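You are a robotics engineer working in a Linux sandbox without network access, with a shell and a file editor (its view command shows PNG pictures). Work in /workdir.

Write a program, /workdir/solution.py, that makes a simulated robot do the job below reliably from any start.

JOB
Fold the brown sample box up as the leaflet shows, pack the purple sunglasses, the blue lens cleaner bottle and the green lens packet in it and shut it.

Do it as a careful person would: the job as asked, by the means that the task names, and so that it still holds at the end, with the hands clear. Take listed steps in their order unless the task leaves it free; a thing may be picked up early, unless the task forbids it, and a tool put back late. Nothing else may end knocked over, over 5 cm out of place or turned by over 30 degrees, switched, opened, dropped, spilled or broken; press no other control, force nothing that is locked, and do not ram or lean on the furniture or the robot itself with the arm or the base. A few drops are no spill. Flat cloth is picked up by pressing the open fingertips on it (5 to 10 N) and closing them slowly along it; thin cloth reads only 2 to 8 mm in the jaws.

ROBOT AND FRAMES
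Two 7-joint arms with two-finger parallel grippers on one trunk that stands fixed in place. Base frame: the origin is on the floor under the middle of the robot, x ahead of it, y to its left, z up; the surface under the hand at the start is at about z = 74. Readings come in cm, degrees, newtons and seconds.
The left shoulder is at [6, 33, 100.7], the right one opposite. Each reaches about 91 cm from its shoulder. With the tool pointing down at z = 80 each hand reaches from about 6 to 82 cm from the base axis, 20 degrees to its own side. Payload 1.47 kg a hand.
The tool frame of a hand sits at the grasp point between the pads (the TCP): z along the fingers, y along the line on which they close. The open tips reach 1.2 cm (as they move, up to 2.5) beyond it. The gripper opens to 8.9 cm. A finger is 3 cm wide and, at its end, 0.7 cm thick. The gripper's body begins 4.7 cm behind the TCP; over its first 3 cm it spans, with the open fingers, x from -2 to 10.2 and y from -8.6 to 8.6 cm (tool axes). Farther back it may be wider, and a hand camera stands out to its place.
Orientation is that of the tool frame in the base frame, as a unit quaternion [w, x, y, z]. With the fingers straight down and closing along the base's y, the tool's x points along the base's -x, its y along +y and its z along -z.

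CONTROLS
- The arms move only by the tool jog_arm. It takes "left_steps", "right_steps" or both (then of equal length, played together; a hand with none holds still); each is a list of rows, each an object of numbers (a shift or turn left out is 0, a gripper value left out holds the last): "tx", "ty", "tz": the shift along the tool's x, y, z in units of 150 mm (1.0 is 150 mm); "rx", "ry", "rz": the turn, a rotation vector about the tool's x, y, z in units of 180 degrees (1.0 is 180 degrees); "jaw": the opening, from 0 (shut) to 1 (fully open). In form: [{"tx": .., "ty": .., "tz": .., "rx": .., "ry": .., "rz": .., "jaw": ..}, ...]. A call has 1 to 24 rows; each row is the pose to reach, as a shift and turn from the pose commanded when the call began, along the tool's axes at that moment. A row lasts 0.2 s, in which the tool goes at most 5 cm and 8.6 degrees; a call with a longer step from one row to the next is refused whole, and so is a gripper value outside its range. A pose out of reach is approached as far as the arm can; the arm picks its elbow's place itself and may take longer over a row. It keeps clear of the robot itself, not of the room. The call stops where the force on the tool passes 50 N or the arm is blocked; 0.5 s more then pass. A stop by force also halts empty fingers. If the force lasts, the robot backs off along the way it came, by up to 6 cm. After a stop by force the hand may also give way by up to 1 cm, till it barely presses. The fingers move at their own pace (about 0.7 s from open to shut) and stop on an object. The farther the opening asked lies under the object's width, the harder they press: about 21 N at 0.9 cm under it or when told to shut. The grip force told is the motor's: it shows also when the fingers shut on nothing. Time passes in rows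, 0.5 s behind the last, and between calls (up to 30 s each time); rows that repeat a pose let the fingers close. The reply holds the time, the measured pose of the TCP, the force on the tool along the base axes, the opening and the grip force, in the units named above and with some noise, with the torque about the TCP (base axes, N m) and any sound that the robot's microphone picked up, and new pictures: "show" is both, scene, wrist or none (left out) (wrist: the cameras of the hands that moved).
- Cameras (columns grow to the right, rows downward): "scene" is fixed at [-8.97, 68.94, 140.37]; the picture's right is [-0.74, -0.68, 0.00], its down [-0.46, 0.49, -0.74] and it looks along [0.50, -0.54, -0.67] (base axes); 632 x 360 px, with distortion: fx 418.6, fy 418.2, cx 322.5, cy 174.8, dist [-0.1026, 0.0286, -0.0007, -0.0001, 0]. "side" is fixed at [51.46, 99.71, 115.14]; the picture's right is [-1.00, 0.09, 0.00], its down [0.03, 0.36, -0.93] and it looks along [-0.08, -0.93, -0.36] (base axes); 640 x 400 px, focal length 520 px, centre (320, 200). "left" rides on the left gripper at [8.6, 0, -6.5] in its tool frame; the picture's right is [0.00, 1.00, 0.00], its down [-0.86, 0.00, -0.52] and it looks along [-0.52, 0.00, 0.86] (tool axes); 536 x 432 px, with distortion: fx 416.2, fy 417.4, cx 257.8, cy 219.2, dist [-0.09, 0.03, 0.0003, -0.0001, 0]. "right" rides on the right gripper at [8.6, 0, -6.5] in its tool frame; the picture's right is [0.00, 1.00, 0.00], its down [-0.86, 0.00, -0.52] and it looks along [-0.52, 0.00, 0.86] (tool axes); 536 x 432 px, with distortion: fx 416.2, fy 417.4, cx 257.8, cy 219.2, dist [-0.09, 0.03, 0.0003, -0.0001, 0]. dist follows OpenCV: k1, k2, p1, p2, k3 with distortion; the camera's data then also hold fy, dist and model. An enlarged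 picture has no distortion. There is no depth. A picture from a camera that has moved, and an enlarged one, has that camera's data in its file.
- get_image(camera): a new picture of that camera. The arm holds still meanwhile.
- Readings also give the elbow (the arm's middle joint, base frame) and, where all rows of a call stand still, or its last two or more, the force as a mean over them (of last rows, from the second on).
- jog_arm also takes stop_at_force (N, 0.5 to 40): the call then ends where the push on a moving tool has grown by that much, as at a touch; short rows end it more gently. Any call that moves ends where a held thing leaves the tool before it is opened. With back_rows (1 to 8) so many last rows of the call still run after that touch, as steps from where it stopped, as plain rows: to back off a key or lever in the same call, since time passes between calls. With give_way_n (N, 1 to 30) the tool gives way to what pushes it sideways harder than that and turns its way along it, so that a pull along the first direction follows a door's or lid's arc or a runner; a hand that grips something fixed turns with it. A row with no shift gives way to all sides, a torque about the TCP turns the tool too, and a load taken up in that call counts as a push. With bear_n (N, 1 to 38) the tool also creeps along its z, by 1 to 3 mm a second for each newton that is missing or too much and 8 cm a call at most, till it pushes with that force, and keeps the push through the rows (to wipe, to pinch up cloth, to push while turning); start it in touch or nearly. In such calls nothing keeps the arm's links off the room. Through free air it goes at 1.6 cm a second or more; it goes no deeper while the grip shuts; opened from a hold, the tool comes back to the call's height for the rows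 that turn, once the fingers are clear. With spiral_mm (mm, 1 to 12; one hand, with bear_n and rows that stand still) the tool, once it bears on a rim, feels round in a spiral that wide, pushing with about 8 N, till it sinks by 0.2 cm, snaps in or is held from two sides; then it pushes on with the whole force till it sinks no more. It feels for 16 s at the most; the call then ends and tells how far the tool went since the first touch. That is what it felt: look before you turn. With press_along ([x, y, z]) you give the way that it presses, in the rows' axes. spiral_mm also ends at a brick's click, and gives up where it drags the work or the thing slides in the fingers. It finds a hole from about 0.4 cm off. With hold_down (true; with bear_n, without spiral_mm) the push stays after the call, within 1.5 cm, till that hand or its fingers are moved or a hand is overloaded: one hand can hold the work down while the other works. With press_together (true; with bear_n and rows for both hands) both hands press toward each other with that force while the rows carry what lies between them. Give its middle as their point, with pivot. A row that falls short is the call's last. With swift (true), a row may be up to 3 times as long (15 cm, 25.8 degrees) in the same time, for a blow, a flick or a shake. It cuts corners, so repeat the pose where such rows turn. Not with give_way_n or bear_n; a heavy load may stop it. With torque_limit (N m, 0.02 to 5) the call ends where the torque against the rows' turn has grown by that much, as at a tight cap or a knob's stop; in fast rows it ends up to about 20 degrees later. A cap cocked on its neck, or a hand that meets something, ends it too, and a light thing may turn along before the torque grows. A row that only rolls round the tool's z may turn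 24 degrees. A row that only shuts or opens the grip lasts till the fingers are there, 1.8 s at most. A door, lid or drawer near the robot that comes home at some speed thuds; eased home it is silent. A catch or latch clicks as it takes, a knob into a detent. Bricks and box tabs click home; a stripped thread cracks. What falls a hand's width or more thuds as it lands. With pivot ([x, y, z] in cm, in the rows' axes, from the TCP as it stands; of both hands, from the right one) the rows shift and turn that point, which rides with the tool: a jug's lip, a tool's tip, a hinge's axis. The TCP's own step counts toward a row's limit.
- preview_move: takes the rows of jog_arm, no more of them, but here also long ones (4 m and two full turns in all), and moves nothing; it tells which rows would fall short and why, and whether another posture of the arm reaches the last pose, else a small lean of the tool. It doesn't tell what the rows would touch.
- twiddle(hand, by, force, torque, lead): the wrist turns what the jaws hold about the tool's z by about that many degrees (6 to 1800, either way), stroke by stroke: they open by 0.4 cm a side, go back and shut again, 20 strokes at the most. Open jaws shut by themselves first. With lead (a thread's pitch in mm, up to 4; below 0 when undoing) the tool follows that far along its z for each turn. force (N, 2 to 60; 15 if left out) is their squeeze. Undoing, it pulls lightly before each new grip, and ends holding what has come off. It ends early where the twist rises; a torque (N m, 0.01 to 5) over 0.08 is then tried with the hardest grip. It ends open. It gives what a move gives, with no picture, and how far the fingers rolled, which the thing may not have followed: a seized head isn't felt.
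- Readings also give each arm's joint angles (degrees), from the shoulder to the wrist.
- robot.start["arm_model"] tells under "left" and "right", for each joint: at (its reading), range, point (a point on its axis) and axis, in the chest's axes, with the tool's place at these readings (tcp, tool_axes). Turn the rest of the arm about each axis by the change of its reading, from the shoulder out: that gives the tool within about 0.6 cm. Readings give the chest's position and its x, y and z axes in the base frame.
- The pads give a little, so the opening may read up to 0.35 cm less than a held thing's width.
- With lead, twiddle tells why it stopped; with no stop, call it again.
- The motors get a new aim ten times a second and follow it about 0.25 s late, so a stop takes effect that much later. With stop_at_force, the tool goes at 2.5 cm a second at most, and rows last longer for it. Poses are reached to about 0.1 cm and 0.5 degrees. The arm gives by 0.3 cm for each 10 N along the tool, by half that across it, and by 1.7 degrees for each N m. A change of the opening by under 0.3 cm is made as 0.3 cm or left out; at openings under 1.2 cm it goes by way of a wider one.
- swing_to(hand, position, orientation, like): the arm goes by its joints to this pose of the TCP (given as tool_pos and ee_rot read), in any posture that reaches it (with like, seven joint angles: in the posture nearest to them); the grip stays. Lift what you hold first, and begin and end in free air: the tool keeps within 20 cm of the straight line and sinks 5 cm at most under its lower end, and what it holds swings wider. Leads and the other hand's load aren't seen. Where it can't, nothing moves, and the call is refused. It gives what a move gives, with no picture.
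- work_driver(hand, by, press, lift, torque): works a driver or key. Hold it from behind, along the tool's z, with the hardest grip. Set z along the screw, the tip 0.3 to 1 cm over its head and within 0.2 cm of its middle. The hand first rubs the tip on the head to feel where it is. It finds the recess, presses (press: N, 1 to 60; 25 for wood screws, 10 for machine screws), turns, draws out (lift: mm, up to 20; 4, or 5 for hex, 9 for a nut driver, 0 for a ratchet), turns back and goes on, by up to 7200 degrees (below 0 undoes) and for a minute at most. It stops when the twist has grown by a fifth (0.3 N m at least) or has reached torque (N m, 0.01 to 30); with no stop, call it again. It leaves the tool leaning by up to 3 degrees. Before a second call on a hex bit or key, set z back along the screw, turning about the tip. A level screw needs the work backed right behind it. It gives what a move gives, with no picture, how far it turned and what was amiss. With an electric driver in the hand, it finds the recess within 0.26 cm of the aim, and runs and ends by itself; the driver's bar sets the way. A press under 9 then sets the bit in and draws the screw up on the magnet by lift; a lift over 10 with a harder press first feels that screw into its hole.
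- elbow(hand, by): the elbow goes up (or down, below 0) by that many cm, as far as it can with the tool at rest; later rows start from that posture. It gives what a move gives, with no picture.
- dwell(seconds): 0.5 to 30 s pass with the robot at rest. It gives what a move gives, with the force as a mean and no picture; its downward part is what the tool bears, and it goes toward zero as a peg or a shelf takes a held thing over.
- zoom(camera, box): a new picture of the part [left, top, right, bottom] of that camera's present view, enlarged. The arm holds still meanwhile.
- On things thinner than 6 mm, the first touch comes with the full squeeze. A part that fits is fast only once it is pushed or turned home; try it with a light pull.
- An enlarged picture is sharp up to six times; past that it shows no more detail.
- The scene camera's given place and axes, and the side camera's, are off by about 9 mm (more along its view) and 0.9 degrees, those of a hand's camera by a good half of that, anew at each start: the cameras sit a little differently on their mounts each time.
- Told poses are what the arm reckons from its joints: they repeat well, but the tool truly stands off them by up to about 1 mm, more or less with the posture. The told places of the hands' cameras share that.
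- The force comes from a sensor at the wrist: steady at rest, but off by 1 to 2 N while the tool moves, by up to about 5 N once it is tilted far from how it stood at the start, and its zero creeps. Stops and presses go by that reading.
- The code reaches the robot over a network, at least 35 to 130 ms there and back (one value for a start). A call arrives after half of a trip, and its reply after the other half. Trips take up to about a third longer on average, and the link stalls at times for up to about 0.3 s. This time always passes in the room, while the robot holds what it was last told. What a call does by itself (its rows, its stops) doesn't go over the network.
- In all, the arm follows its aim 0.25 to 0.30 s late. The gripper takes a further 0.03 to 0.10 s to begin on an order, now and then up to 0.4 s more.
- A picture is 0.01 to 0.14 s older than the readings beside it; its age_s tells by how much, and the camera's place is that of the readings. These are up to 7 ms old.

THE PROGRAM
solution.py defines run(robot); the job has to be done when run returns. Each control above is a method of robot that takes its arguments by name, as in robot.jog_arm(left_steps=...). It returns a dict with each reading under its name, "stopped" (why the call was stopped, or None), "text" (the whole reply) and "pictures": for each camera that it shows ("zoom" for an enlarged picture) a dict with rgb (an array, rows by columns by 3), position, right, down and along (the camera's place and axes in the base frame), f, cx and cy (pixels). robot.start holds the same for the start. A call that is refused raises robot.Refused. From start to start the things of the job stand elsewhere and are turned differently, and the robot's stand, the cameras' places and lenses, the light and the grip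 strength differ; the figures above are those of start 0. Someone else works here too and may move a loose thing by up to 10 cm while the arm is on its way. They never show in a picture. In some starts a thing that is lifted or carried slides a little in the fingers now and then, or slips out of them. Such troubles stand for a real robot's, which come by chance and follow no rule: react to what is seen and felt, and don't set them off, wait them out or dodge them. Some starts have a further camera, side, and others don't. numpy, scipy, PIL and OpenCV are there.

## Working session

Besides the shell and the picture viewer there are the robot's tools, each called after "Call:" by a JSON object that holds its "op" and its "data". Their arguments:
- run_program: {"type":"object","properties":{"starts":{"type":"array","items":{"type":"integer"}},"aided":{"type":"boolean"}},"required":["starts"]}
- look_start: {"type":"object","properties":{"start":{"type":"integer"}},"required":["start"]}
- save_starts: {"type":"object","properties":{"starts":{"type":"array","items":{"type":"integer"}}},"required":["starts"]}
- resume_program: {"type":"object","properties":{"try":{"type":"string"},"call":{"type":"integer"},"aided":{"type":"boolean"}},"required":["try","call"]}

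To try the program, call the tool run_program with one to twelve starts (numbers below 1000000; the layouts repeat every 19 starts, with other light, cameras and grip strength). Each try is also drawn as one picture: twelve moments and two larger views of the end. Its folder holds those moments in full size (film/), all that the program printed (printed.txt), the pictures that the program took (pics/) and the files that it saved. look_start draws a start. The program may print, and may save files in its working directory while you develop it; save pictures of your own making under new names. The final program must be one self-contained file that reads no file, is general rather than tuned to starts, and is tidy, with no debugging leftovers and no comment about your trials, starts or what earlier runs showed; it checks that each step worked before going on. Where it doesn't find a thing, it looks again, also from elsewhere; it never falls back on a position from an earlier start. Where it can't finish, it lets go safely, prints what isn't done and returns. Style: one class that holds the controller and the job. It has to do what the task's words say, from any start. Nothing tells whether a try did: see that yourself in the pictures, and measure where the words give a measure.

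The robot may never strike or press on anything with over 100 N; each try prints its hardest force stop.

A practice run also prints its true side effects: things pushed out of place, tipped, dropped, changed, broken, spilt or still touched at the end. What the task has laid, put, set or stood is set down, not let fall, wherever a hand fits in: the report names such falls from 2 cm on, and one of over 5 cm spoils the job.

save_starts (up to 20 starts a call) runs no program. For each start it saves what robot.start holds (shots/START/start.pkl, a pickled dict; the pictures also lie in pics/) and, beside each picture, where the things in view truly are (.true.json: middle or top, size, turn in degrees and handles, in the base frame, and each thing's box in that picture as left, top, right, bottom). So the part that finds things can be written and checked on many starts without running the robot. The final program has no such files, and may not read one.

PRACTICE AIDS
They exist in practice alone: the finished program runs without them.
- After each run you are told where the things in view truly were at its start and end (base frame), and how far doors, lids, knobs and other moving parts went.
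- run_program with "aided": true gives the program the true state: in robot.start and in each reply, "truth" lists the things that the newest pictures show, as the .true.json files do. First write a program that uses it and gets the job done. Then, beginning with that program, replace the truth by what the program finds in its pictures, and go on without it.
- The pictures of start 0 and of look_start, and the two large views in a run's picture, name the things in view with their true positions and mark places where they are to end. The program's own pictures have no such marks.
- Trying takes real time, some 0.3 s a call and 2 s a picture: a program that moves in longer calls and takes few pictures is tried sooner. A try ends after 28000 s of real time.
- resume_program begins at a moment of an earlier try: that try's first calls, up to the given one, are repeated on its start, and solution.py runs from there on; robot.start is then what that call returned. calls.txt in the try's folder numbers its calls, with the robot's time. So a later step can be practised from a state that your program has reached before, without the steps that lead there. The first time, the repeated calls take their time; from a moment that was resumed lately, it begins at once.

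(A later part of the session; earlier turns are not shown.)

```bash
cd /workdir && ls && ls runs 2>/dev/null | tail -20; wc -l src/*.py
```

```text
__pycache__
dev
pics
runs
shots
solution.py
src
start0
tmp
tools
049_start2
050_start2
051_start1
051_start10
051_start3
051_start8
052_start1
053_start19
053_start22
053_start24
053_start25
053_start28
053_start30
054_start22
055_start21
055_start23
055_start26
055_start31
055_start32
055_start33
   82 src/a_head.py
  127 src/b_model.py
  244 src/c_motion.py
  215 src/d_vision.py
   53 src/dbg.py
  108 src/e_place.py
  238 src/f_tray.py
  120 src/g_lid.py
  164 src/h_pack.py
   84 src/i_shut.py
    6 src/k_note.py
    5 src/t1.py
    2 src/t2.py
    5 src/t3.py
   10 src/t4.py
 1463 total
```

```bash
cd /workdir && cat src/a_head.py src/b_model.py src/c_motion.py
```

```text
"""Fold the sample box, pack the sunglasses, the bottle and the packet, and shut the lid.

Lengths are in cm and angles in degrees. The box frame has its origin on the table under the
middle of the box's floor, X toward the right side wall, Y toward the lid and Z up.
A pose is (position, rotation, jaw opening); None keeps the value last commanded.
"""
import re
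from collections import namedtuple
from contextlib import suppress

import cv2
import numpy as np
from scipy.spatial.transform import Rotation

X, Y, Z = np.eye(3)
HANDS = ('left', 'right')
SIDE_OF = {'left': -1, 'right': 1}
OTHER = {'left': 'right', 'right': 'left'}
FULL_OPEN = 8.88
TABLE_HEIGHT = 74.0
FINGER = np.array([(x * sx, y, -depth) for sx in (-1, 1) for x, y, first in ((1.5, 0, 0), (1.5, 0.6, 0), (0.75, 1.28, 0.9))
                   for depth in np.arange(first, 4.3, 0.3)])


def vec(*values):
    return np.array(values, float)


def sin(angle):
    return np.sin(np.radians(angle))


def cos(angle):
    return np.cos(np.radians(angle))


def unit(v):
    return v / np.linalg.norm(v)


def wrap(angle, period=360):
    return (angle + period / 2) % period - period / 2


def azimuth(direction):
    return float(np.degrees(np.arctan2(direction[1], direction[0])))


def turn(axis, angle):
    return Rotation.from_rotvec(unit(axis) * np.radians(angle)).as_matrix()


def tool(along, camera):
    """Tool axes with the fingers pointing along one direction and the camera toward another."""
    z = unit(along)
    x = unit(camera - z * (camera @ z))
    return np.stack([x, np.cross(z, x), z], 1)


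def down(camera, toward=None, lean=0):
    """Tool axes for fingers that point down, with the hand leaning toward a direction."""
    upright = tool(-Z, camera)
    return turn(np.cross(Z, toward), lean) @ upright if lean else upright


def reach(opening):
    """How far the fingertips stand beyond the TCP."""
    return float(np.interp(opening, [0, 0.81, 1.79, 3.61, 5.29, 7.08, FULL_OPEN],
                           [2.48, 2.54, 2.56, 2.48, 2.27, 1.89, 1.22]))


def tip(rotation, direction, opening=0):
    """The corner or edge of the fingertips, in tool axes, that stands out most in a direction."""
    x, y, _ = np.sign(np.round(direction @ rotation, 1))
    return vec(1.5 * x, (opening / 2 + 0.6) * y, reach(opening))


def girth(rotation, direction):
    """How far the shut fingers stand out from their axis in a direction."""
    x, y, _ = np.abs(direction @ rotation)
    return max(1.5 * x + 0.6 * y, 0.75 * x + 1.28 * y)


def mirrored(*points):
    return list(points) + [(-x, y) for x, y in points[::-1]]


def blank():
    """The flat blank: {panel: (parent, a point of its crease, direction away from it, outline)}."""
    panels = {
        'floor': (None, (0, 0), (0, 1), mirrored((9.12, -7.4), (9.12, 7.4))),
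        'front': ('floor', (0, -7.4), (0, -1), mirrored((9.2, -7.4), (9.2, -11.93))),
        'rim': ('front', (0, -11.93), (0, -1), mirrored((8.8, -11.93), (8.8, -12.63))),
        'inner': ('rim', (0, -12.63), (0, -1), mirrored((8.83, -12.63), (8.58, -17.1))),
        'back': ('floor', (0, 7.4), (0, 1), mirrored((9.2, 7.4), (9.2, 11.92))),
        'lid': ('back', (0, 11.92), (0, 1), mirrored((8.7, 11.92), (8.7, 25.69))),
        'flap': ('lid', (0, 25.69), (0, 1), mirrored((8.2, 25.69), (7.05, 29.35)))}
    side = [(9.12, -7.1), (13.65, -7.1), (13.65, 7.1), (9.12, 7.1)]
    wing = [(8.7, 12.4), (10.0, 12.9), (11.3, 14.5), (12.36, 16.55), (12.36, 23.7), (8.7, 25.0)]
    for hand, sx in SIDE_OF.items():
        panels[f'{hand} side'] = ('floor', (9.12 * sx, 0), (sx, 0), [(x * sx, y) for x, y in side])
        panels[f'{hand} wing'] = ('lid', (8.7 * sx, 0), (sx, 0), [(x * sx, y) for x, y in wing])
        for end, sy, length in (('front', -1, 13.0), ('back', 1, 12.27)):
            ear = [(9.42, 7.1), (13.45, 7.1), (13.45, length - 1.9), (12.42, length), (9.42, length)]
            panels[f'{hand} {end} ear'] = (f'{hand} side', (0, 7.1 * sy), (0, sy), [(x * sx, y * sy) for x, y in ear])
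    return panels


PANELS = blank()
CARD = 0.3
CARD_TINT = vec(0.45, 0.23)
FRONT_HOLD = vec(-3.5, 4.5, 0), unit(vec(-1, 1, 0)), 30
LOCKED = dict.fromkeys(('front', 'rim', 'inner', 'left side', 'right side', 'left front ear', 'right front ear'), 89.5)

# hues, strength: the tint of its body. length, width, heights: that body's outline and between which heights it holds.
# cap: how far a white cap stands out. grips: where along its length it may be held.
# place, way: where the body's middle goes in the box, and how its length runs there.
Good = namedtuple('Good', 'hues strength length width heights cap grips place way')
GOODS = {
    'sunglasses': Good((65, 140), 0.25, 14.0, 4.1, (1.9, 2.6), 0, (3.6, -3.6), vec(0, -2.7, 0), X),
    'bottle': Good((190, 222), 0.25, 7.1, 3.2, (0.7, 2.4), 2.3, (2.0, 2.9), vec(-3.85, 4.4, 0), X),
    'packet': Good((232, 290), 0.09, 6.2, 4.8, (0.5, 2.2), 0, (-1.6,), vec(4.75, 3.05, 0), Y)}


def along_outline(outline, spacing=0.5):
    """Points along a panel's edges, clear of its corners, and the edges' directions there."""
    points, directions = [], []
    for start, end in zip(outline, outline[1:] + outline[:1]):
        start, edge = vec(*start, 0), vec(*end, 0) - vec(*start, 0)
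        length = np.linalg.norm(edge)
        for distance in np.arange(0.4, length - 0.35, spacing):
            points.append(start + edge * distance / length)
            directions.append(edge / length)
    return np.array(points), np.array(directions)


EDGES = {name: along_outline(panel[3]) for name, panel in PANELS.items()}


def fold(box):
    """For each panel the rotation and shift that take it from the flat blank into the room."""
    placed = {}
    for name, (parent, point, outward, _) in PANELS.items():
        if parent is None:
            placed[name] = turn(Z, box['yaw']), vec(box['x'], box['y'], box['z'])
        else:
            rotation, shift = placed[parent]
            crease, bend = vec(*point, CARD / 2), turn(np.cross(vec(*outward, 0), Z), box[name])
            placed[name] = rotation @ bend, shift + rotation @ (crease - bend @ crease)
    return placed


def corners(box):
    """For each panel the corners of both of its faces in the room."""
    return {name: np.array([(x, y, z) for z in (0, CARD) for x, y in PANELS[name][3]]) @ rotation.T + shift
            for name, (rotation, shift) in fold(box).items()}


def on_lid(back, lid=0, distance=0):
    """A point this far along the lid's middle, in the box frame, the lid's direction and its inner normal."""
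    along = vec(0, cos(back + lid), sin(back + lid))
    return vec(0, 7.4 + 4.52 * cos(back), 0.15 + 4.52 * sin(back)) + distance * along, along, np.cross(X, along)


def rectangle(length, width):
    return np.array([(x * length / 2, y * width / 2, 0) for x in (-1, 1) for y in (-1, 1)])


def draw(shape, polygons):
    """A mask of the convex hulls of these sets of pixel positions."""
    mask = np.zeros(shape, np.uint8)
    for polygon in polygons:
        hull = cv2.convexHull(np.round(np.clip(polygon, -4000, 4000) * 16).astype(np.int32))
        cv2.fillConvexPoly(mask, hull, 1, shift=4)
    return mask


def main_hull(mask):
    """The convex hull of the largest blob in a mask, small gaps bridged."""
    mask = cv2.medianBlur(mask.astype(np.uint8), 3)
    labels = cv2.connectedComponents(cv2.dilate(mask, np.ones((9, 9), np.uint8)))[1] * mask
    if not labels.any():
        return mask
    return draw(mask.shape, [np.argwhere(labels == np.bincount(labels[labels > 0]).argmax())[:, ::-1]])


def sample(image, pixels):
    """The image at a two-dimensional array of pixel positions; zero outside of it."""
    pixels = np.clip(pixels, -9, 9999).astype(np.float32)
    return cv2.remap(image, pixels[..., 0], pixels[..., 1], cv2.INTER_LINEAR)


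def tint(rgb):
    """Red over blue and red over green, as logarithms, which shade and exposure leave alone."""
    red, green, blue = np.moveaxis(np.log(cv2.GaussianBlur(rgb, (0, 0), 1.0) + 2), -1, 0)
    return np.stack([red - blue, red - green], -1)


def coloured(view, good):
    """A mask of the pixels that have the colour of one of the goods."""
    first, second = np.moveaxis(view['tints'], -1, 0)
    hue = np.degrees(np.arctan2(second, first)) % 360
    vivid = np.hypot(first, second) > np.where(view['lit'], good.strength, 0.35)
    return ((hue > good.hues[0]) & (hue < good.hues[1]) & vivid & (view['rgb'].max(2) > 20)).astype(np.float32)


CELL = 0.5
GRID = np.stack(np.meshgrid(np.arange(5, 95, CELL), np.arange(-40, 75, CELL), [0.0], indexing='ij'), -1)[:, :, 0]


class BoxJob:
    """The controller of both arms and the job itself."""

    def __init__(self, robot):
        self.robot = robot
        self.state = dict(robot.start)
        self.arms = robot.start.get('arm_model')
        self.aim = {hand: self.measured(hand) for hand in HANDS}
        self.box = dict(x=0.0, y=0.0, z=TABLE_HEIGHT, yaw=-90.0, **dict.fromkeys(PANELS, 0.0))
        self.mount = {hand: np.zeros(6) for hand in HANDS}
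        self.table_tint = {}
        self.table_edge = self.room_ahead = self.work = None
        self.locked = set()
        self.clicks = 0
        self.carrying = False

    # ---------------------------------------------------------------- arms

    def call(self, control, **arguments):
        try:
            reply = getattr(self.robot, control)(**arguments)
        except self.robot.Refused as refusal:
            raise RuntimeError(f'{control} was refused: {refusal}') from None
        self.state.update(reply)
        for line in reply['text'].splitlines():
            if line.startswith('heard'):
                self.clicks += line.count('click')
        return reply

    def measured(self, hand):
        w, x, y, z = self.state[hand + '_ee_rot']
        return vec(*self.state[hand + '_tool_pos']), Rotation.from_quat([x, y, z, w]).as_matrix()

    def opening(self, hand):
        return self.state[hand + '_width']

    def grip(self):
        return self.state['right_grasp_force']

    def force(self, hand):
        return vec(*self.state[hand + '_contact_force'])

    def settle(self, *hands):
        """Count later moves from where the hands truly are."""
        for hand in hands:
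            self.aim[hand] = self.measured(hand)

    def wait(self, seconds):
        self.call('dwell', seconds=seconds)

    def kinematics(self, hand, joints):
        """The tool's place and axes, and the Jacobian per degree, at these joint angles."""
        arm = self.arms[hand]
        rotation, shift = np.eye(3), np.zeros(3)
        points, axes = [], []
        for point, axis, at, angle in zip(arm['point'], arm['axis'], arm['at'], joints):
            points.append(rotation @ point + shift)
            axes.append(rotation @ axis)
            joint = turn(vec(*axis), angle - at)
            shift = shift + rotation @ (point - joint @ point)
            rotation = rotation @ joint
        tcp = rotation @ arm['tcp'] + shift
        jacobian = np.radians(np.vstack([np.cross(axes, tcp - points).T, 20 * np.transpose(axes)]))
        return tcp + self.state['chest position'], rotation @ np.transpose(arm['tool_axes']), jacobian

    def span(self, hand, position, rotation):
        """The line from the shoulder to the wrist when the tool has this pose."""
        return position - 25 * rotation[:, 2] - self.arms[hand]['point'][0] - self.state['chest position']

    def posture(self, hand, position, rotation):
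        """Joint angles for a pose with the elbow straight above the line from shoulder to wrist."""
        arm = self.arms[hand]
        low, high = np.transpose(arm['range'])
        heading = azimuth(self.span(hand, position, rotation)) * arm['axis'][0][2]
        found = []
        for roll in (-120, 0, 120):
            joints = vec(heading, 10, 0, 120, 0, 50, roll)
            for _ in range(60):
                tcp, axes, jacobian = self.kinematics(hand, joints)
                error = np.r_[position - tcp, 20 * Rotation.from_matrix(rotation @ axes.T).as_rotvec()]
                if np.abs(error).max() < 0.01:
                    break
                jacobian[:, 2] = 0
                change = jacobian.T @ np.linalg.solve(jacobian @ jacobian.T + 1e-3 * np.eye(6), error)
                joints = np.clip(joints + change * min(1, 15 / np.abs(change).max()), low, high)
            found.append((100 * np.abs(error).max() + abs(joints[4]) + 0.1 * abs(joints[6]), joints.tolist()))
        return min(found)[1]

    def swing(self, hand, pose):
        """Go through free air by the joints, into a well-behaved posture; over and down if that is refused."""
        position, rotation, opening = pose
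        x, y, z, w = Rotation.from_matrix(rotation).as_quat().tolist()
        try:
            reply = self.call('swing_to', hand=hand, position=position.tolist(), orientation=[w, x, y, z],
                              like=self.posture(hand, position, rotation))
        except RuntimeError:
            self.note('swing refused')
            self.go(hand, (vec(*position[:2], max(position[2], self.aim[hand][0][2])), rotation, None), pose)
            return
        self.settle(hand)
        if reply['stopped']:
            raise RuntimeError(reply['stopped'])
        if opening is not None and abs(opening - self.opening(hand)) > 0.3:
            self.move({hand: [(None, None, opening)]})

    def rows(self, paths, step):
        """Cut the hands' paths, which are played together, into steps that fit in a row."""
        rows = {hand: [] for hand in paths}
        last = dict(self.aim)
        for index in range(max(map(len, paths.values()))):
            legs, count = {}, 1
            for hand, path in paths.items():
                position, rotation, opening = path[min(index, len(path) - 1)]
                shift = np.zeros(3) if position is None else position - last[hand][0]
                twist = np.zeros(3) if rotation is None else Rotation.from_matrix(last[hand][1].T @ rotation).as_rotvec()
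                legs[hand] = shift, twist, opening
                count = max(count, np.linalg.norm(shift) / step, np.degrees(np.linalg.norm(twist)) / 7.5)
            count = int(np.ceil(count - 1e-6))
            for hand, (shift, twist, opening) in legs.items():
                position, rotation = last[hand]
                for part in np.arange(1, count + 1) / count:
                    last[hand] = position + shift * part, rotation @ Rotation.from_rotvec(twist * part).as_matrix()
                    rows[hand].append((*last[hand], opening))
        return rows

    def steps(self, hand, rows):
        """Rows in the form that jog_arm takes."""
        origin, axes = self.aim[hand]
        steps = []
        for position, rotation, opening in rows:
            values = np.r_[axes.T @ (position - origin) / 15, Rotation.from_matrix(axes.T @ rotation).as_rotvec() / np.pi]
            steps.append(dict(zip(('tx', 'ty', 'tz', 'rx', 'ry', 'rz'), values.tolist())))
            if opening is not None:
                steps[-1]['jaw'] = float(np.clip(opening / FULL_OPEN, 0, 1))
        return steps

    def move(self, paths, step=4.0, **options):
        """Play {hand: poses}. Returns whether a touch that was asked for ended it; any other stop is trouble.

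        Card that springs off a finger stops the robot like a dropped thing; unless carrying, it goes on.
        """
        rows, restarts = self.rows(paths, step), 0
        while any(rows.values()):
            batch = {hand: rows[hand][:24] for hand in rows}
            reply = self.call('jog_arm', **options, **{hand + '_steps': self.steps(hand, batch[hand]) for hand in rows})
            stopped, short = reply['stopped'] or '', re.search(r'out of reach.*?row (\d+)', reply['text'])
            if not (stopped or short or 'bear_n' in options):
                self.aim.update({hand: batch[hand][-1][:2] for hand in rows})
                rows = {hand: rows[hand][24:] for hand in rows}
                continue
            self.settle(*rows)
            sprung, done, restarts = re.search(r'row (\d+).*held thing', stopped), 24, restarts + 1
            if sprung and not self.carrying and restarts < 6:
                done = int(sprung.group(1)) - 1
            elif stopped and 'stop_at_force' in options and not sprung:
                return True
            elif stopped:
                raise RuntimeError(stopped)
            elif short:
                done = int(short.group(1))
                if restarts > 6 or any(np.linalg.norm(self.aim[hand][0] - batch[hand][done - 1][0]) > 3 for hand in rows):
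                    raise RuntimeError('a place was out of reach')
            lead = self.rows({hand: rows[hand][done:done + 1] for hand in rows}, step)
            rows = {hand: lead[hand] + rows[hand][done + 1:] for hand in rows}
        return False

    def go(self, hand, *poses, **options):
        return self.move({hand: poses}, **options)

    def ease(self, hand, *poses):
        """Move slowly through a space that is only thought to be free."""
        if self.go(hand, *poses, stop_at_force=10):
            raise RuntimeError(f'the {hand} hand met something on its way')

    def travel(self, hand, pose):
        """Go to a pose, or as near as is in easy reach: straight if no joint has far to turn, else by the joints."""
        position, rotation, opening = pose
        span = self.span(hand, position, rotation)
        position = position - unit(span) * max(np.linalg.norm(span) - 68, 0)
        if np.abs(vec(*self.posture(hand, position, rotation)) - self.state[hand + '_joint angles']).max() > 110:
            self.swing(hand, (position, rotation, opening))
        else:
            self.go(hand, (position, rotation, opening))

    def frame(self):
        """The origin and axes of the box frame."""
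        return vec(self.box['x'], self.box['y'], self.box['z']), turn(Z, self.box['yaw'])

    def pose(self, point, rotation, offset=None, opening=0):
        """The pose that brings a point of the tool, by default the tips' middle, to a point of the box frame."""
        origin, axes = self.frame()
        offset = reach(opening) * Z if offset is None else offset
        return origin + axes @ (point - rotation @ offset), axes @ rotation, opening

    def stand_off(self, hand, farther=0):
        """Take a hand out of the other's way, to where it sees the box."""
        self.travel(hand, self.pose(vec((25 + farther) * SIDE_OF[hand], 2, 26), down(SIDE_OF[hand] * X), opening=FULL_OPEN))

    def touch(self, hand, pose, force=2.5):
        """Move gently toward a pose until something is felt. Returns how far short of it the hand stopped."""
        self.settle(hand)
        self.go(hand, pose, step=0.3, stop_at_force=force)
        return float(np.linalg.norm(self.measured(hand)[0] - pose[0]))

    def felt(self, hand, zero):
        """The force on a hand in the box frame, less an earlier reading."""
        return self.frame()[1].T @ (self.force(hand) - zero)

    def bear(self, hand, force, shift=0):
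        """Press straight down with this force and keep pressing until the hand is moved again."""
        position, rotation = self.aim[hand]
        self.go(hand, *[(position + shift, None, None)] * 4, bear_n=force, hold_down=True, press_along=(-rotation[2]).tolist())

    def lift(self, *hands, by=9):
        self.move({hand: [(self.measured(hand)[0] + Z * height, None, None) for height in (0.3, by)] for hand in hands})
        self.settle(*hands)

    def withdraw(self):
        """Set down what is carried, let go of everything and take both hands up."""
        self.settle(*HANDS)
        if self.carrying and self.grip() > 3:
            with suppress(RuntimeError):
                self.touch('right', (vec(*self.aim['right'][0][:2], self.box['z'] + 2), None, None))
        self.carrying = False
        for hand in ('right', 'left'):
            position, rotation = self.aim[hand]
            back = position - 7 * rotation[:, 2]
            if position[2] < self.box['z'] + 22:
                with suppress(RuntimeError):
                    self.go(hand, (None, None, min(self.opening(hand) + 1.2, FULL_OPEN)))
                    self.go(hand, (back, None, None), (vec(*back[:2], self.box['z'] + 24), None, None), step=1.5)

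    def attempt(self, action, *arguments):
        """Try an action, and withdraw if it meets trouble. Returns whether it ran to its end."""
        try:
            action(*arguments)
        except RuntimeError as trouble:
            print(f'{action.__name__} is broken off: {trouble}')
            self.note(f'TROUBLE {action.__name__} {trouble}')
            self.withdraw()
            return False
        return True
```

```bash
cd /workdir && cat src/d_vision.py src/e_place.py
```

```text
    # ---------------------------------------------------------------- eyes

    def look(self, hand):
        """A picture from a hand's camera, undistorted, with masks of card and of bare table."""
        picture = self.call('get_image', camera=hand)['pictures'][hand]
        lens = np.array([[picture['f'], 0, picture['cx']], [0, picture.get('fy', picture['f']), picture['cy']], [0, 0, 1]])
        rgb = picture['rgb'].astype(np.float32)
        if picture.get('dist') is not None:
            rgb = cv2.undistort(rgb, lens, vec(*picture['dist']))
        tints = tint(rgb)
        lit = cv2.blur(rgb.max(2), (3, 3)) > 62
        if hand not in self.table_tint:
            self.table_tint[hand] = self.commonest_tint(tints[lit])
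        tints -= self.table_tint[hand]
        brown = tints @ CARD_TINT / (CARD_TINT @ CARD_TINT)
        other = np.abs(tints @ unit(vec(-CARD_TINT[1], CARD_TINT[0])))
        card = lit & (brown > 0.5) & (brown < 2) & (other < 0.15)
        table = lit & (np.abs(brown - 0.1) < 0.35) & (other < 0.035)
        if table.any():
            table &= rgb[..., 1] < min(245, 1.4 * np.median(rgb[table, 1]))
        return dict(hand=hand, lens=lens, rgb=rgb, tints=tints, position=vec(*picture['position']),
                    axes=np.array([picture['right'], picture['down'], picture['along']]).T,
                    lit=lit.astype(np.float32), card=card.astype(np.float32), table=table.astype(np.float32))

    @staticmethod
    def commonest_tint(tints):
        """The table's tint: the commonest one in the less brown half of a wide view."""
        tints = tints[tints[:, 0] <= np.median(tints[:, 0]) + 0.05]
        counts, first, second = np.histogram2d(*tints.T, bins=120, range=[(-0.6, 0.6)] * 2)
        i, j = np.unravel_index(cv2.GaussianBlur(counts, (0, 0), 1.2).argmax(), counts.shape)
        return vec(first[i], second[j]) + 0.005

    def camera(self, view):
        """The place and axes of a view's camera, corrected for how it sits on its mount."""
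        mount = self.mount[view['hand']]
        return (view['position'] + view['axes'] @ mount[:3],
                view['axes'] @ Rotation.from_rotvec(mount[3:], degrees=True).as_matrix())

    def project(self, view, points):
        position, axes = self.camera(view)
        local = (points - position) @ axes @ view['lens'].T
        return local[..., :2] / np.maximum(local[..., 2:], 0.5)

    def silhouette(self, view, box, scale=1):
        panels = list(corners(box).values())
        pixels = (self.project(view, np.concatenate(panels)) + 0.5) / scale - 0.5
        shape = tuple(size // scale for size in view['card'].shape)
        return draw(shape, np.split(pixels, np.cumsum([len(panel) for panel in panels])[:-1]))

    def overlap(self, views, box):
        """How much card, less bare table, the views show where the box is supposed to be."""
        total = 0
        for view in views:
            if 'coarse' not in view:
                rows, columns = view['card'].shape
                view['coarse'] = cv2.resize(view['card'] - view['table'], (columns // 4, rows // 4),
                                            interpolation=cv2.INTER_AREA)
            total += float((self.silhouette(view, box, 4) * view['coarse']).sum())
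        return total

    def align(self, views, box, strides):
        """Climb to the best overlap by changing the given values, in ever smaller strides."""
        best = self.overlap(views, box)
        for part in (1, 0.5, 0.25):
            for _ in range(12):
                before = best
                for key, stride in strides.items():
                    for change in (stride * part, -stride * part):
                        trial = {**box, key: box[key] + change}
                        score = self.overlap(views, trial)
                        if score > best + 3:
                            box, best = trial, score
                            break
                if best == before:
                    break
        return box, best

    def outline(self, view):
        """Points of the card that should stand out against the table, with their outward normals."""
        mask = self.silhouette(view, self.box).astype(np.float32)
        names, points, pixels, normals = [], [], [], []
        for name, (rotation, shift) in fold(self.box).items():
            flat, directions = EDGES[name]
            faces = np.array([flat, flat + CARD * Z])
            seen = self.project(view, faces @ rotation.T + shift)
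            run = self.project(view, (flat + 0.1 * directions) @ rotation.T + shift) - seen[0]
            across = run[:, ::-1] * (1, -1) / (np.linalg.norm(run, axis=1, keepdims=True) + 1e-9)
            for normal in (across, -across):
                outer = (seen * normal).sum(2).argmax(0), np.arange(len(flat))
                probe = sample(mask, seen[outer][:, None] + normal[:, None] * vec(-5, -2, 2, 4, 7)[:, None])
                keep = (probe[:, :2].min(1) > 0.5) & (probe[:, 2:].max(1) < 0.5)
                keep &= ((seen[outer] > 8) & (seen[outer] < vec(*mask.shape[::-1]) - 8)).all(1)
                names += [name] * int(keep.sum())
                points.append(faces[outer][keep])
                pixels.append(seen[outer][keep])
                normals.append(normal[keep])
        return np.array(names), np.concatenate(points), np.concatenate(pixels), np.concatenate(normals)

    def match_edges(self, view, search):
        """Look across the expected outline for the step from card to table, this many pixels each way."""
        names, points, pixels, normals = self.outline(view)
        if not len(names):
            return None
        offsets = np.arange(-search - 6, search + 7)
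        lines = pixels[:, None] + normals[:, None] * offsets[:, None]
        card, table, rgb = (sample(view[key], lines) for key in ('card', 'table', 'rgb'))
        middles, rows = np.arange(6, len(offsets) - 6), np.arange(len(names))[:, None]
        inside = card[:, middles[:, None] - np.arange(1, 6)].mean(2)
        outside = table[:, middles[:, None] + np.arange(1, 6)].mean(2)
        quality = np.minimum(inside, outside)
        best = (inside + outside - 0.3 * np.abs(offsets[middles]) / search).argmax(1)
        window = rgb[rows, middles[best][:, None] + np.arange(-5, 6)]
        chroma = window[..., 0] - window[..., 2] * (window[:, -2:, 0].sum(1) / (window[:, -2:, 2].sum(1) + 1))[:, None]
        covered = np.clip(chroma / np.maximum(chroma[:, :3].mean(1, keepdims=True), 1), 0, 1)
        shift = offsets[middles][best] + covered[:, 3:9].sum(1) - 2.5
        found = quality[rows[:, 0], best] > 0.65
        wrong = ~found & ((table[:, 6 + search - 3] > 0.5) | (card[:, 6 + search + 4] > 0.5) & (table.max(1) > 0.5))
        return dict(view=view, names=names[found], points=points[found], normals=normals[found],
                    targets=(pixels + normals * shift[:, None])[found], wrong=names[wrong])

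    def misses(self, matches):
        """How many pixels each matched edge point is from where the model has it."""
        placed = fold(self.box)
        errors = []
        for match in matches:
            points = np.zeros_like(match['points'])
            for name in set(match['names']):
                chosen = match['names'] == name
                points[chosen] = match['points'][chosen] @ placed[name][0].T + placed[name][1]
            errors.append(((self.project(match['view'], points) - match['targets']) * match['normals']).sum(1))
        return np.concatenate(errors)

    def fit(self, views, spread, searches=(14, 6, 3), calibrate=False):
        """Fit the values named in spread, which tells how far off each may be, to the card's edges.

        With calibrate, the cameras' mounts are fitted too. Returns the share of edges that agree.
        """
        hands = sorted({view['hand'] for view in views}) if calibrate else []
        prior = vec(*[self.box[key] for key in spread], *[0] * 6 * len(hands))
        sigma = vec(*spread.values(), *[0.5, 0.5, 0.5, 0.6, 0.6, 0.6] * len(hands))
        values = np.concatenate([prior[:len(spread)], *[self.mount[hand] for hand in hands]])

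        def errors(trial):
            self.box.update(zip(spread, trial.tolist()))
            self.mount.update(zip(hands, trial[len(spread):].reshape(-1, 6)))
            return self.misses(matches)

        for search in searches:
            matches = [match for match in (self.match_edges(view, search) for view in views) if match]
            if sum(len(match['names']) for match in matches) < 12:
                return 0.0
            for _ in range(3):
                now = errors(values)
                slopes = np.array([(errors(values + nudge) - now) * 100 for nudge in np.diag(sigma / 100)]).T
                slopes[np.abs(slopes) < 0.6] = 0
                weights = 0.5 / (1 + (now / (0.4 * search)) ** 2)
                values = values - sigma * np.linalg.solve(slopes.T @ (slopes * weights[:, None]) + np.eye(len(values)),
                                                          slopes.T @ (now * weights) + (values - prior) / sigma)
            now = errors(values)
        return float((np.abs(now) < 2.5).sum() / (len(now) + sum(len(match['wrong']) for match in matches)))

    def top_view(self, views, key):
        """Where on the table's plane any of the views has this mask set."""
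        return np.max([sample(view[key], self.project(view, GRID + Z * self.box['z'])) for view in views], 0) > 0.5

    def covered(self, views):
        """The share of card among the card and bare table that the views show where the box should be."""
        masks = [self.silhouette(view, self.box) > 0 for view in views]
        card, table = (sum(float(view[key][mask].sum()) for view, mask in zip(views, masks)) for key in ('card', 'table'))
        return card / (card + table + 1)

    def track(self, views, fresh=()):
        """Find the box near where it was, and the panels named as fresh at whatever angle they stand."""
        before = self.box
        loose = [name for name in PANELS if name in fresh or before[name] and name not in self.locked]
        for stride in (0.5, 4):
            box, _ = self.align(views, before, dict(x=stride, y=stride, yaw=2 * stride))
            for name in fresh:
                box = max(({**box, name: angle} for angle in range(0, 131, 10)),
                          key=lambda trial: self.overlap(views, trial) - 0.1 * abs(trial[name] - before[name]))
            self.box = dict(self.align(views, box, dict(x=0.5, y=0.5, yaw=1, **dict.fromkeys(loose, 8)))[0])
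            if self.fit(views, dict(x=1, y=1, yaw=2, **dict.fromkeys(loose, 8))) > 0.75:
                return True
        self.box = before
        return False

    def inspect(self, *fresh):
        """Look at the box from above with both hands, and from farther off if it is not where it was."""
        middle = 10 if self.locked and self.box['lid'] < 45 else 3
        for point in (vec(13, middle, 24.5), vec(22, middle, 38), vec(17, middle - 7, 34)):
            for hand in sorted(HANDS, key=lambda hand: -SIDE_OF[hand] * (self.box['y'] - self.aim[hand][0][1])):
                sx = SIDE_OF[hand]
                self.travel(hand, self.pose(point * (sx, 1, 1), down(sx * X), opening=FULL_OPEN))
            self.settle(*HANDS)
            if self.track([self.look(hand) for hand in HANDS], fresh):
                return
        raise RuntimeError('the box was lost from sight')

    def confirm(self, hand):
        """Check with one hand's camera that the box stands where it is thought to, and correct that a little."""
        before = dict(self.box)
        if self.fit([self.look(hand)], dict(x=0.3, y=0.3, yaw=0.6), (8, 4)) < 0.7:
            self.box = before
            raise RuntimeError('the box has moved')

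    def achieve(self, goals, action, *arguments):
        """Repeat an action until the cameras show each panel in goals folded past its angle."""
        for _ in range(5):
            self.attempt(action, *arguments)
            self.inspect(*[name for name in goals if name not in self.locked])
            short = [name for name, angle in goals.items() if self.box[name] < angle]
            if not short:
                return
        raise RuntimeError(f'the {short[0]} does not stay folded')

    # ---------------------------------------------------------------- laying the blank out

    def find_blank(self, views):
        """Find the flat blank, wherever it lies and however it is turned."""
        card = cv2.erode(self.top_view(views, 'card').astype(np.uint8), np.ones((15, 15), np.uint8))
        count, _, stats, middles = cv2.connectedComponentsWithStats(card)
        if count < 2:
            return False
        column, row = middles[1 + stats[1:, cv2.CC_STAT_AREA].argmax()]
        middle = GRID[int(row), int(column)]
        trials = []
        for yaw in range(-270, 90, 30):
            x, y, _ = middle - turn(Z, yaw) @ (5 * Y)
            trials.append(self.align(views, {**self.box, 'x': x, 'y': y, 'yaw': yaw}, dict(x=2, y=2, yaw=10)))
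        self.box = max(trials, key=lambda trial: trial[1])[0]
        self.box['yaw'] = wrap(self.box['yaw'] + 90) - 90
        return self.fit(views, dict(x=2, y=2, yaw=5), (20, 12, 6, 3), calibrate=True) > 0.8

    def survey(self):
        """Look over the whole table from both sides and find the blank. Returns the views."""
        for x, inward in ((45, 0), (50, 10), (40, 15)):
            self.swing('left', (vec(x, 52 - inward, self.box['z'] + 42), down(Y), FULL_OPEN))
            self.swing('right', (vec(45, inward - 25, self.box['z'] + 42), down(-Y), FULL_OPEN))
            views = [self.look(hand) for hand in HANDS]
            if self.find_blank(views):
                return views
        raise RuntimeError('the flat box was not found')

    def obstacles(self, views):
        """Find the table's front edge. Returns the cells of the table that are taken by other things."""
        bare = self.top_view(views, 'table')
        own = draw(bare.shape, [(panel[:, 1::-1] - GRID[0, 0, 1::-1]) / CELL for panel in corners(self.box).values()])
        own = cv2.dilate(own, np.ones((5, 5), np.uint8)) > 0
        others = self.top_view(views, 'lit') & ~bare & ~own
        votes = (bare.astype(float) - (~bare & ~own))[:, np.abs(GRID[0, :, 1] - 20) < 30].sum(1)
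        self.table_edge = float(GRID[np.cumsum(votes)[:int(45 / CELL)].argmin(), 0, 0] + CELL / 2)
        others &= GRID[..., 0] > self.table_edge + 1.5
        return cv2.morphologyEx(others.astype(np.uint8), cv2.MORPH_OPEN, np.ones((3, 3), np.uint8)) > 0

    def work_place(self, taken):
        """Where the blank is folded: beside the tray, its front over the table's edge, its lid to the back."""
        beside = taken & (GRID[..., 0] < self.table_edge + 43) & (GRID[..., 1] < self.box['y'] - 3)
        return vec(max(self.table_edge + 15.6, 36.5), GRID[beside][:, 1].max(initial=-3) + 18, -90)

    def drag_path(self, taken, goal):
        """Poses (x, y, yaw) that take the blank to the goal by the shortest way that is clear."""
        room = cv2.distanceTransform((~taken & (GRID[..., 0] > self.table_edge - 7)).astype(np.uint8), cv2.DIST_L2, 5) * CELL
        outline = np.concatenate([points[::2] for points, _ in EDGES.values()]) @ (1, 1j, 0)
        start = vec(self.box['x'], self.box['y'], self.box['yaw'])

        def cost(path):
            points = path[:, :1] + 1j * path[:, 1:2] + outline * np.exp(1j * np.radians(path[:, 2:]))
            cells = (np.stack([points.imag, points.real], -1) - GRID[0, 0, 1::-1]) / CELL
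            gaps = sample(room, np.clip(cells, 0, vec(*room.shape[::-1]) - 1)).min(1)
            steps = np.linalg.norm(np.diff(path * (1, 1, 0.2), axis=0), axis=1)
            return float(steps @ (1 + 5 * np.maximum(2.2 - gaps[1:], 0) ** 2) + 300 * max(min(gaps[0], 1.2) - gaps.min(), 0))

        vias = [(start + goal) / 2] + [start + (goal - start) * (along, along, turned) + (dx, dy, 0)
                                       for along in (0, 0.5, 1) for turned in (0, 0.5, 1)
                                       for dx in (-4, 0, 4) for dy in (0, 3, 6, 10, 14)]
        return min((np.vstack([np.linspace(start, via, 13), np.linspace(via, goal, 13)[1:]]) for via in vias), key=cost)

    def drag(self, path):
        """Slide the blank along the path under two pressing fingers. Returns without moving it if it has gone."""
        path = path[(np.abs(path[:, 2] - path[0, 2]) <= 56) & (np.abs(np.diff(path, axis=0, prepend=0)).max(1) > 1e-6)]
        middle = (path[0, 2] + path[-1, 2]) / 2

        def finger(hand, place, height):
            outward = -SIDE_OF[hand] * Y
            rotation = down(outward, outward, 18)
            point = vec(*place[:2], self.box['z'] + CARD + height) + 11.5 * turn(Z, place[2] - middle) @ outward
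            return point - rotation @ tip(rotation, -Z), rotation, 0

        self.move({hand: [finger(hand, path[0], 14), finger(hand, path[0], 2.5)] for hand in HANDS})
        if self.covered([self.look(hand) for hand in HANDS]) > 0.93:
            zero = {hand: self.force(hand) for hand in HANDS}
            felt = {hand: self.touch(hand, finger(hand, path[0], -1.5)) - 1.5 for hand in HANDS}
            self.move({hand: [finger(hand, path[0], felt[hand] - 0.5)] * 3 for hand in HANDS})
            depth = {hand: np.clip(6.5 / max(self.felt(hand, zero[hand])[2], 1), 0.3, 1.1) for hand in HANDS}
            lag = path[-1] - path[len(path) // 2]
            length = np.linalg.norm(lag * (1, 1, 0.2))
            lag *= min(0.25 + 0.6 * length, 1.3) / length
            self.move({hand: [finger(hand, place, felt[hand] - depth[hand]) for place in [path[0], *path[::2], path[-1] + lag]]
                       for hand in HANDS}, step=1.5)
            self.note('dragged')
        self.lift(*HANDS, by=14)

    def lay_out(self):
        """Bring the blank to the work place, and learn there how the cameras sit on the hands."""
        for _ in range(7):
            views = self.survey()
            taken = self.obstacles(views)
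            self.work = goal = self.work_place(taken)
            miss = vec(self.box['x'], self.box['y'], self.box['yaw']) - goal
            self.note('miss', miss, goal)
            if -0.8 < miss[0] < 1.5 and -1 < miss[1] < 2.5 and abs(miss[2]) < 4:
                for point, camera in ((vec(12, 12, 27), vec(0.26, 0.97, 0)), (vec(13, 3, 24), X)):
                    for hand, sx in SIDE_OF.items():
                        self.travel(hand, self.pose(point * (sx, 1, 1), down(camera * (sx, 1, 1)), opening=FULL_OPEN))
                    views += [self.look(hand) for hand in HANDS]
                if self.fit(views, dict(x=1, y=1, yaw=2), (20, 10, 5, 3), calibrate=True) > 0.8:
                    ahead = self.obstacles(views[:2]) & (GRID[..., 0] > goal[0] + 20) & (np.abs(GRID[..., 1] - goal[1]) < 10)
                    self.room_ahead = GRID[ahead][:, 0].min(initial=100)
                    return
            else:
                self.attempt(self.drag, self.drag_path(taken, goal))
        raise RuntimeError('the flat box could not be laid out for folding')
```

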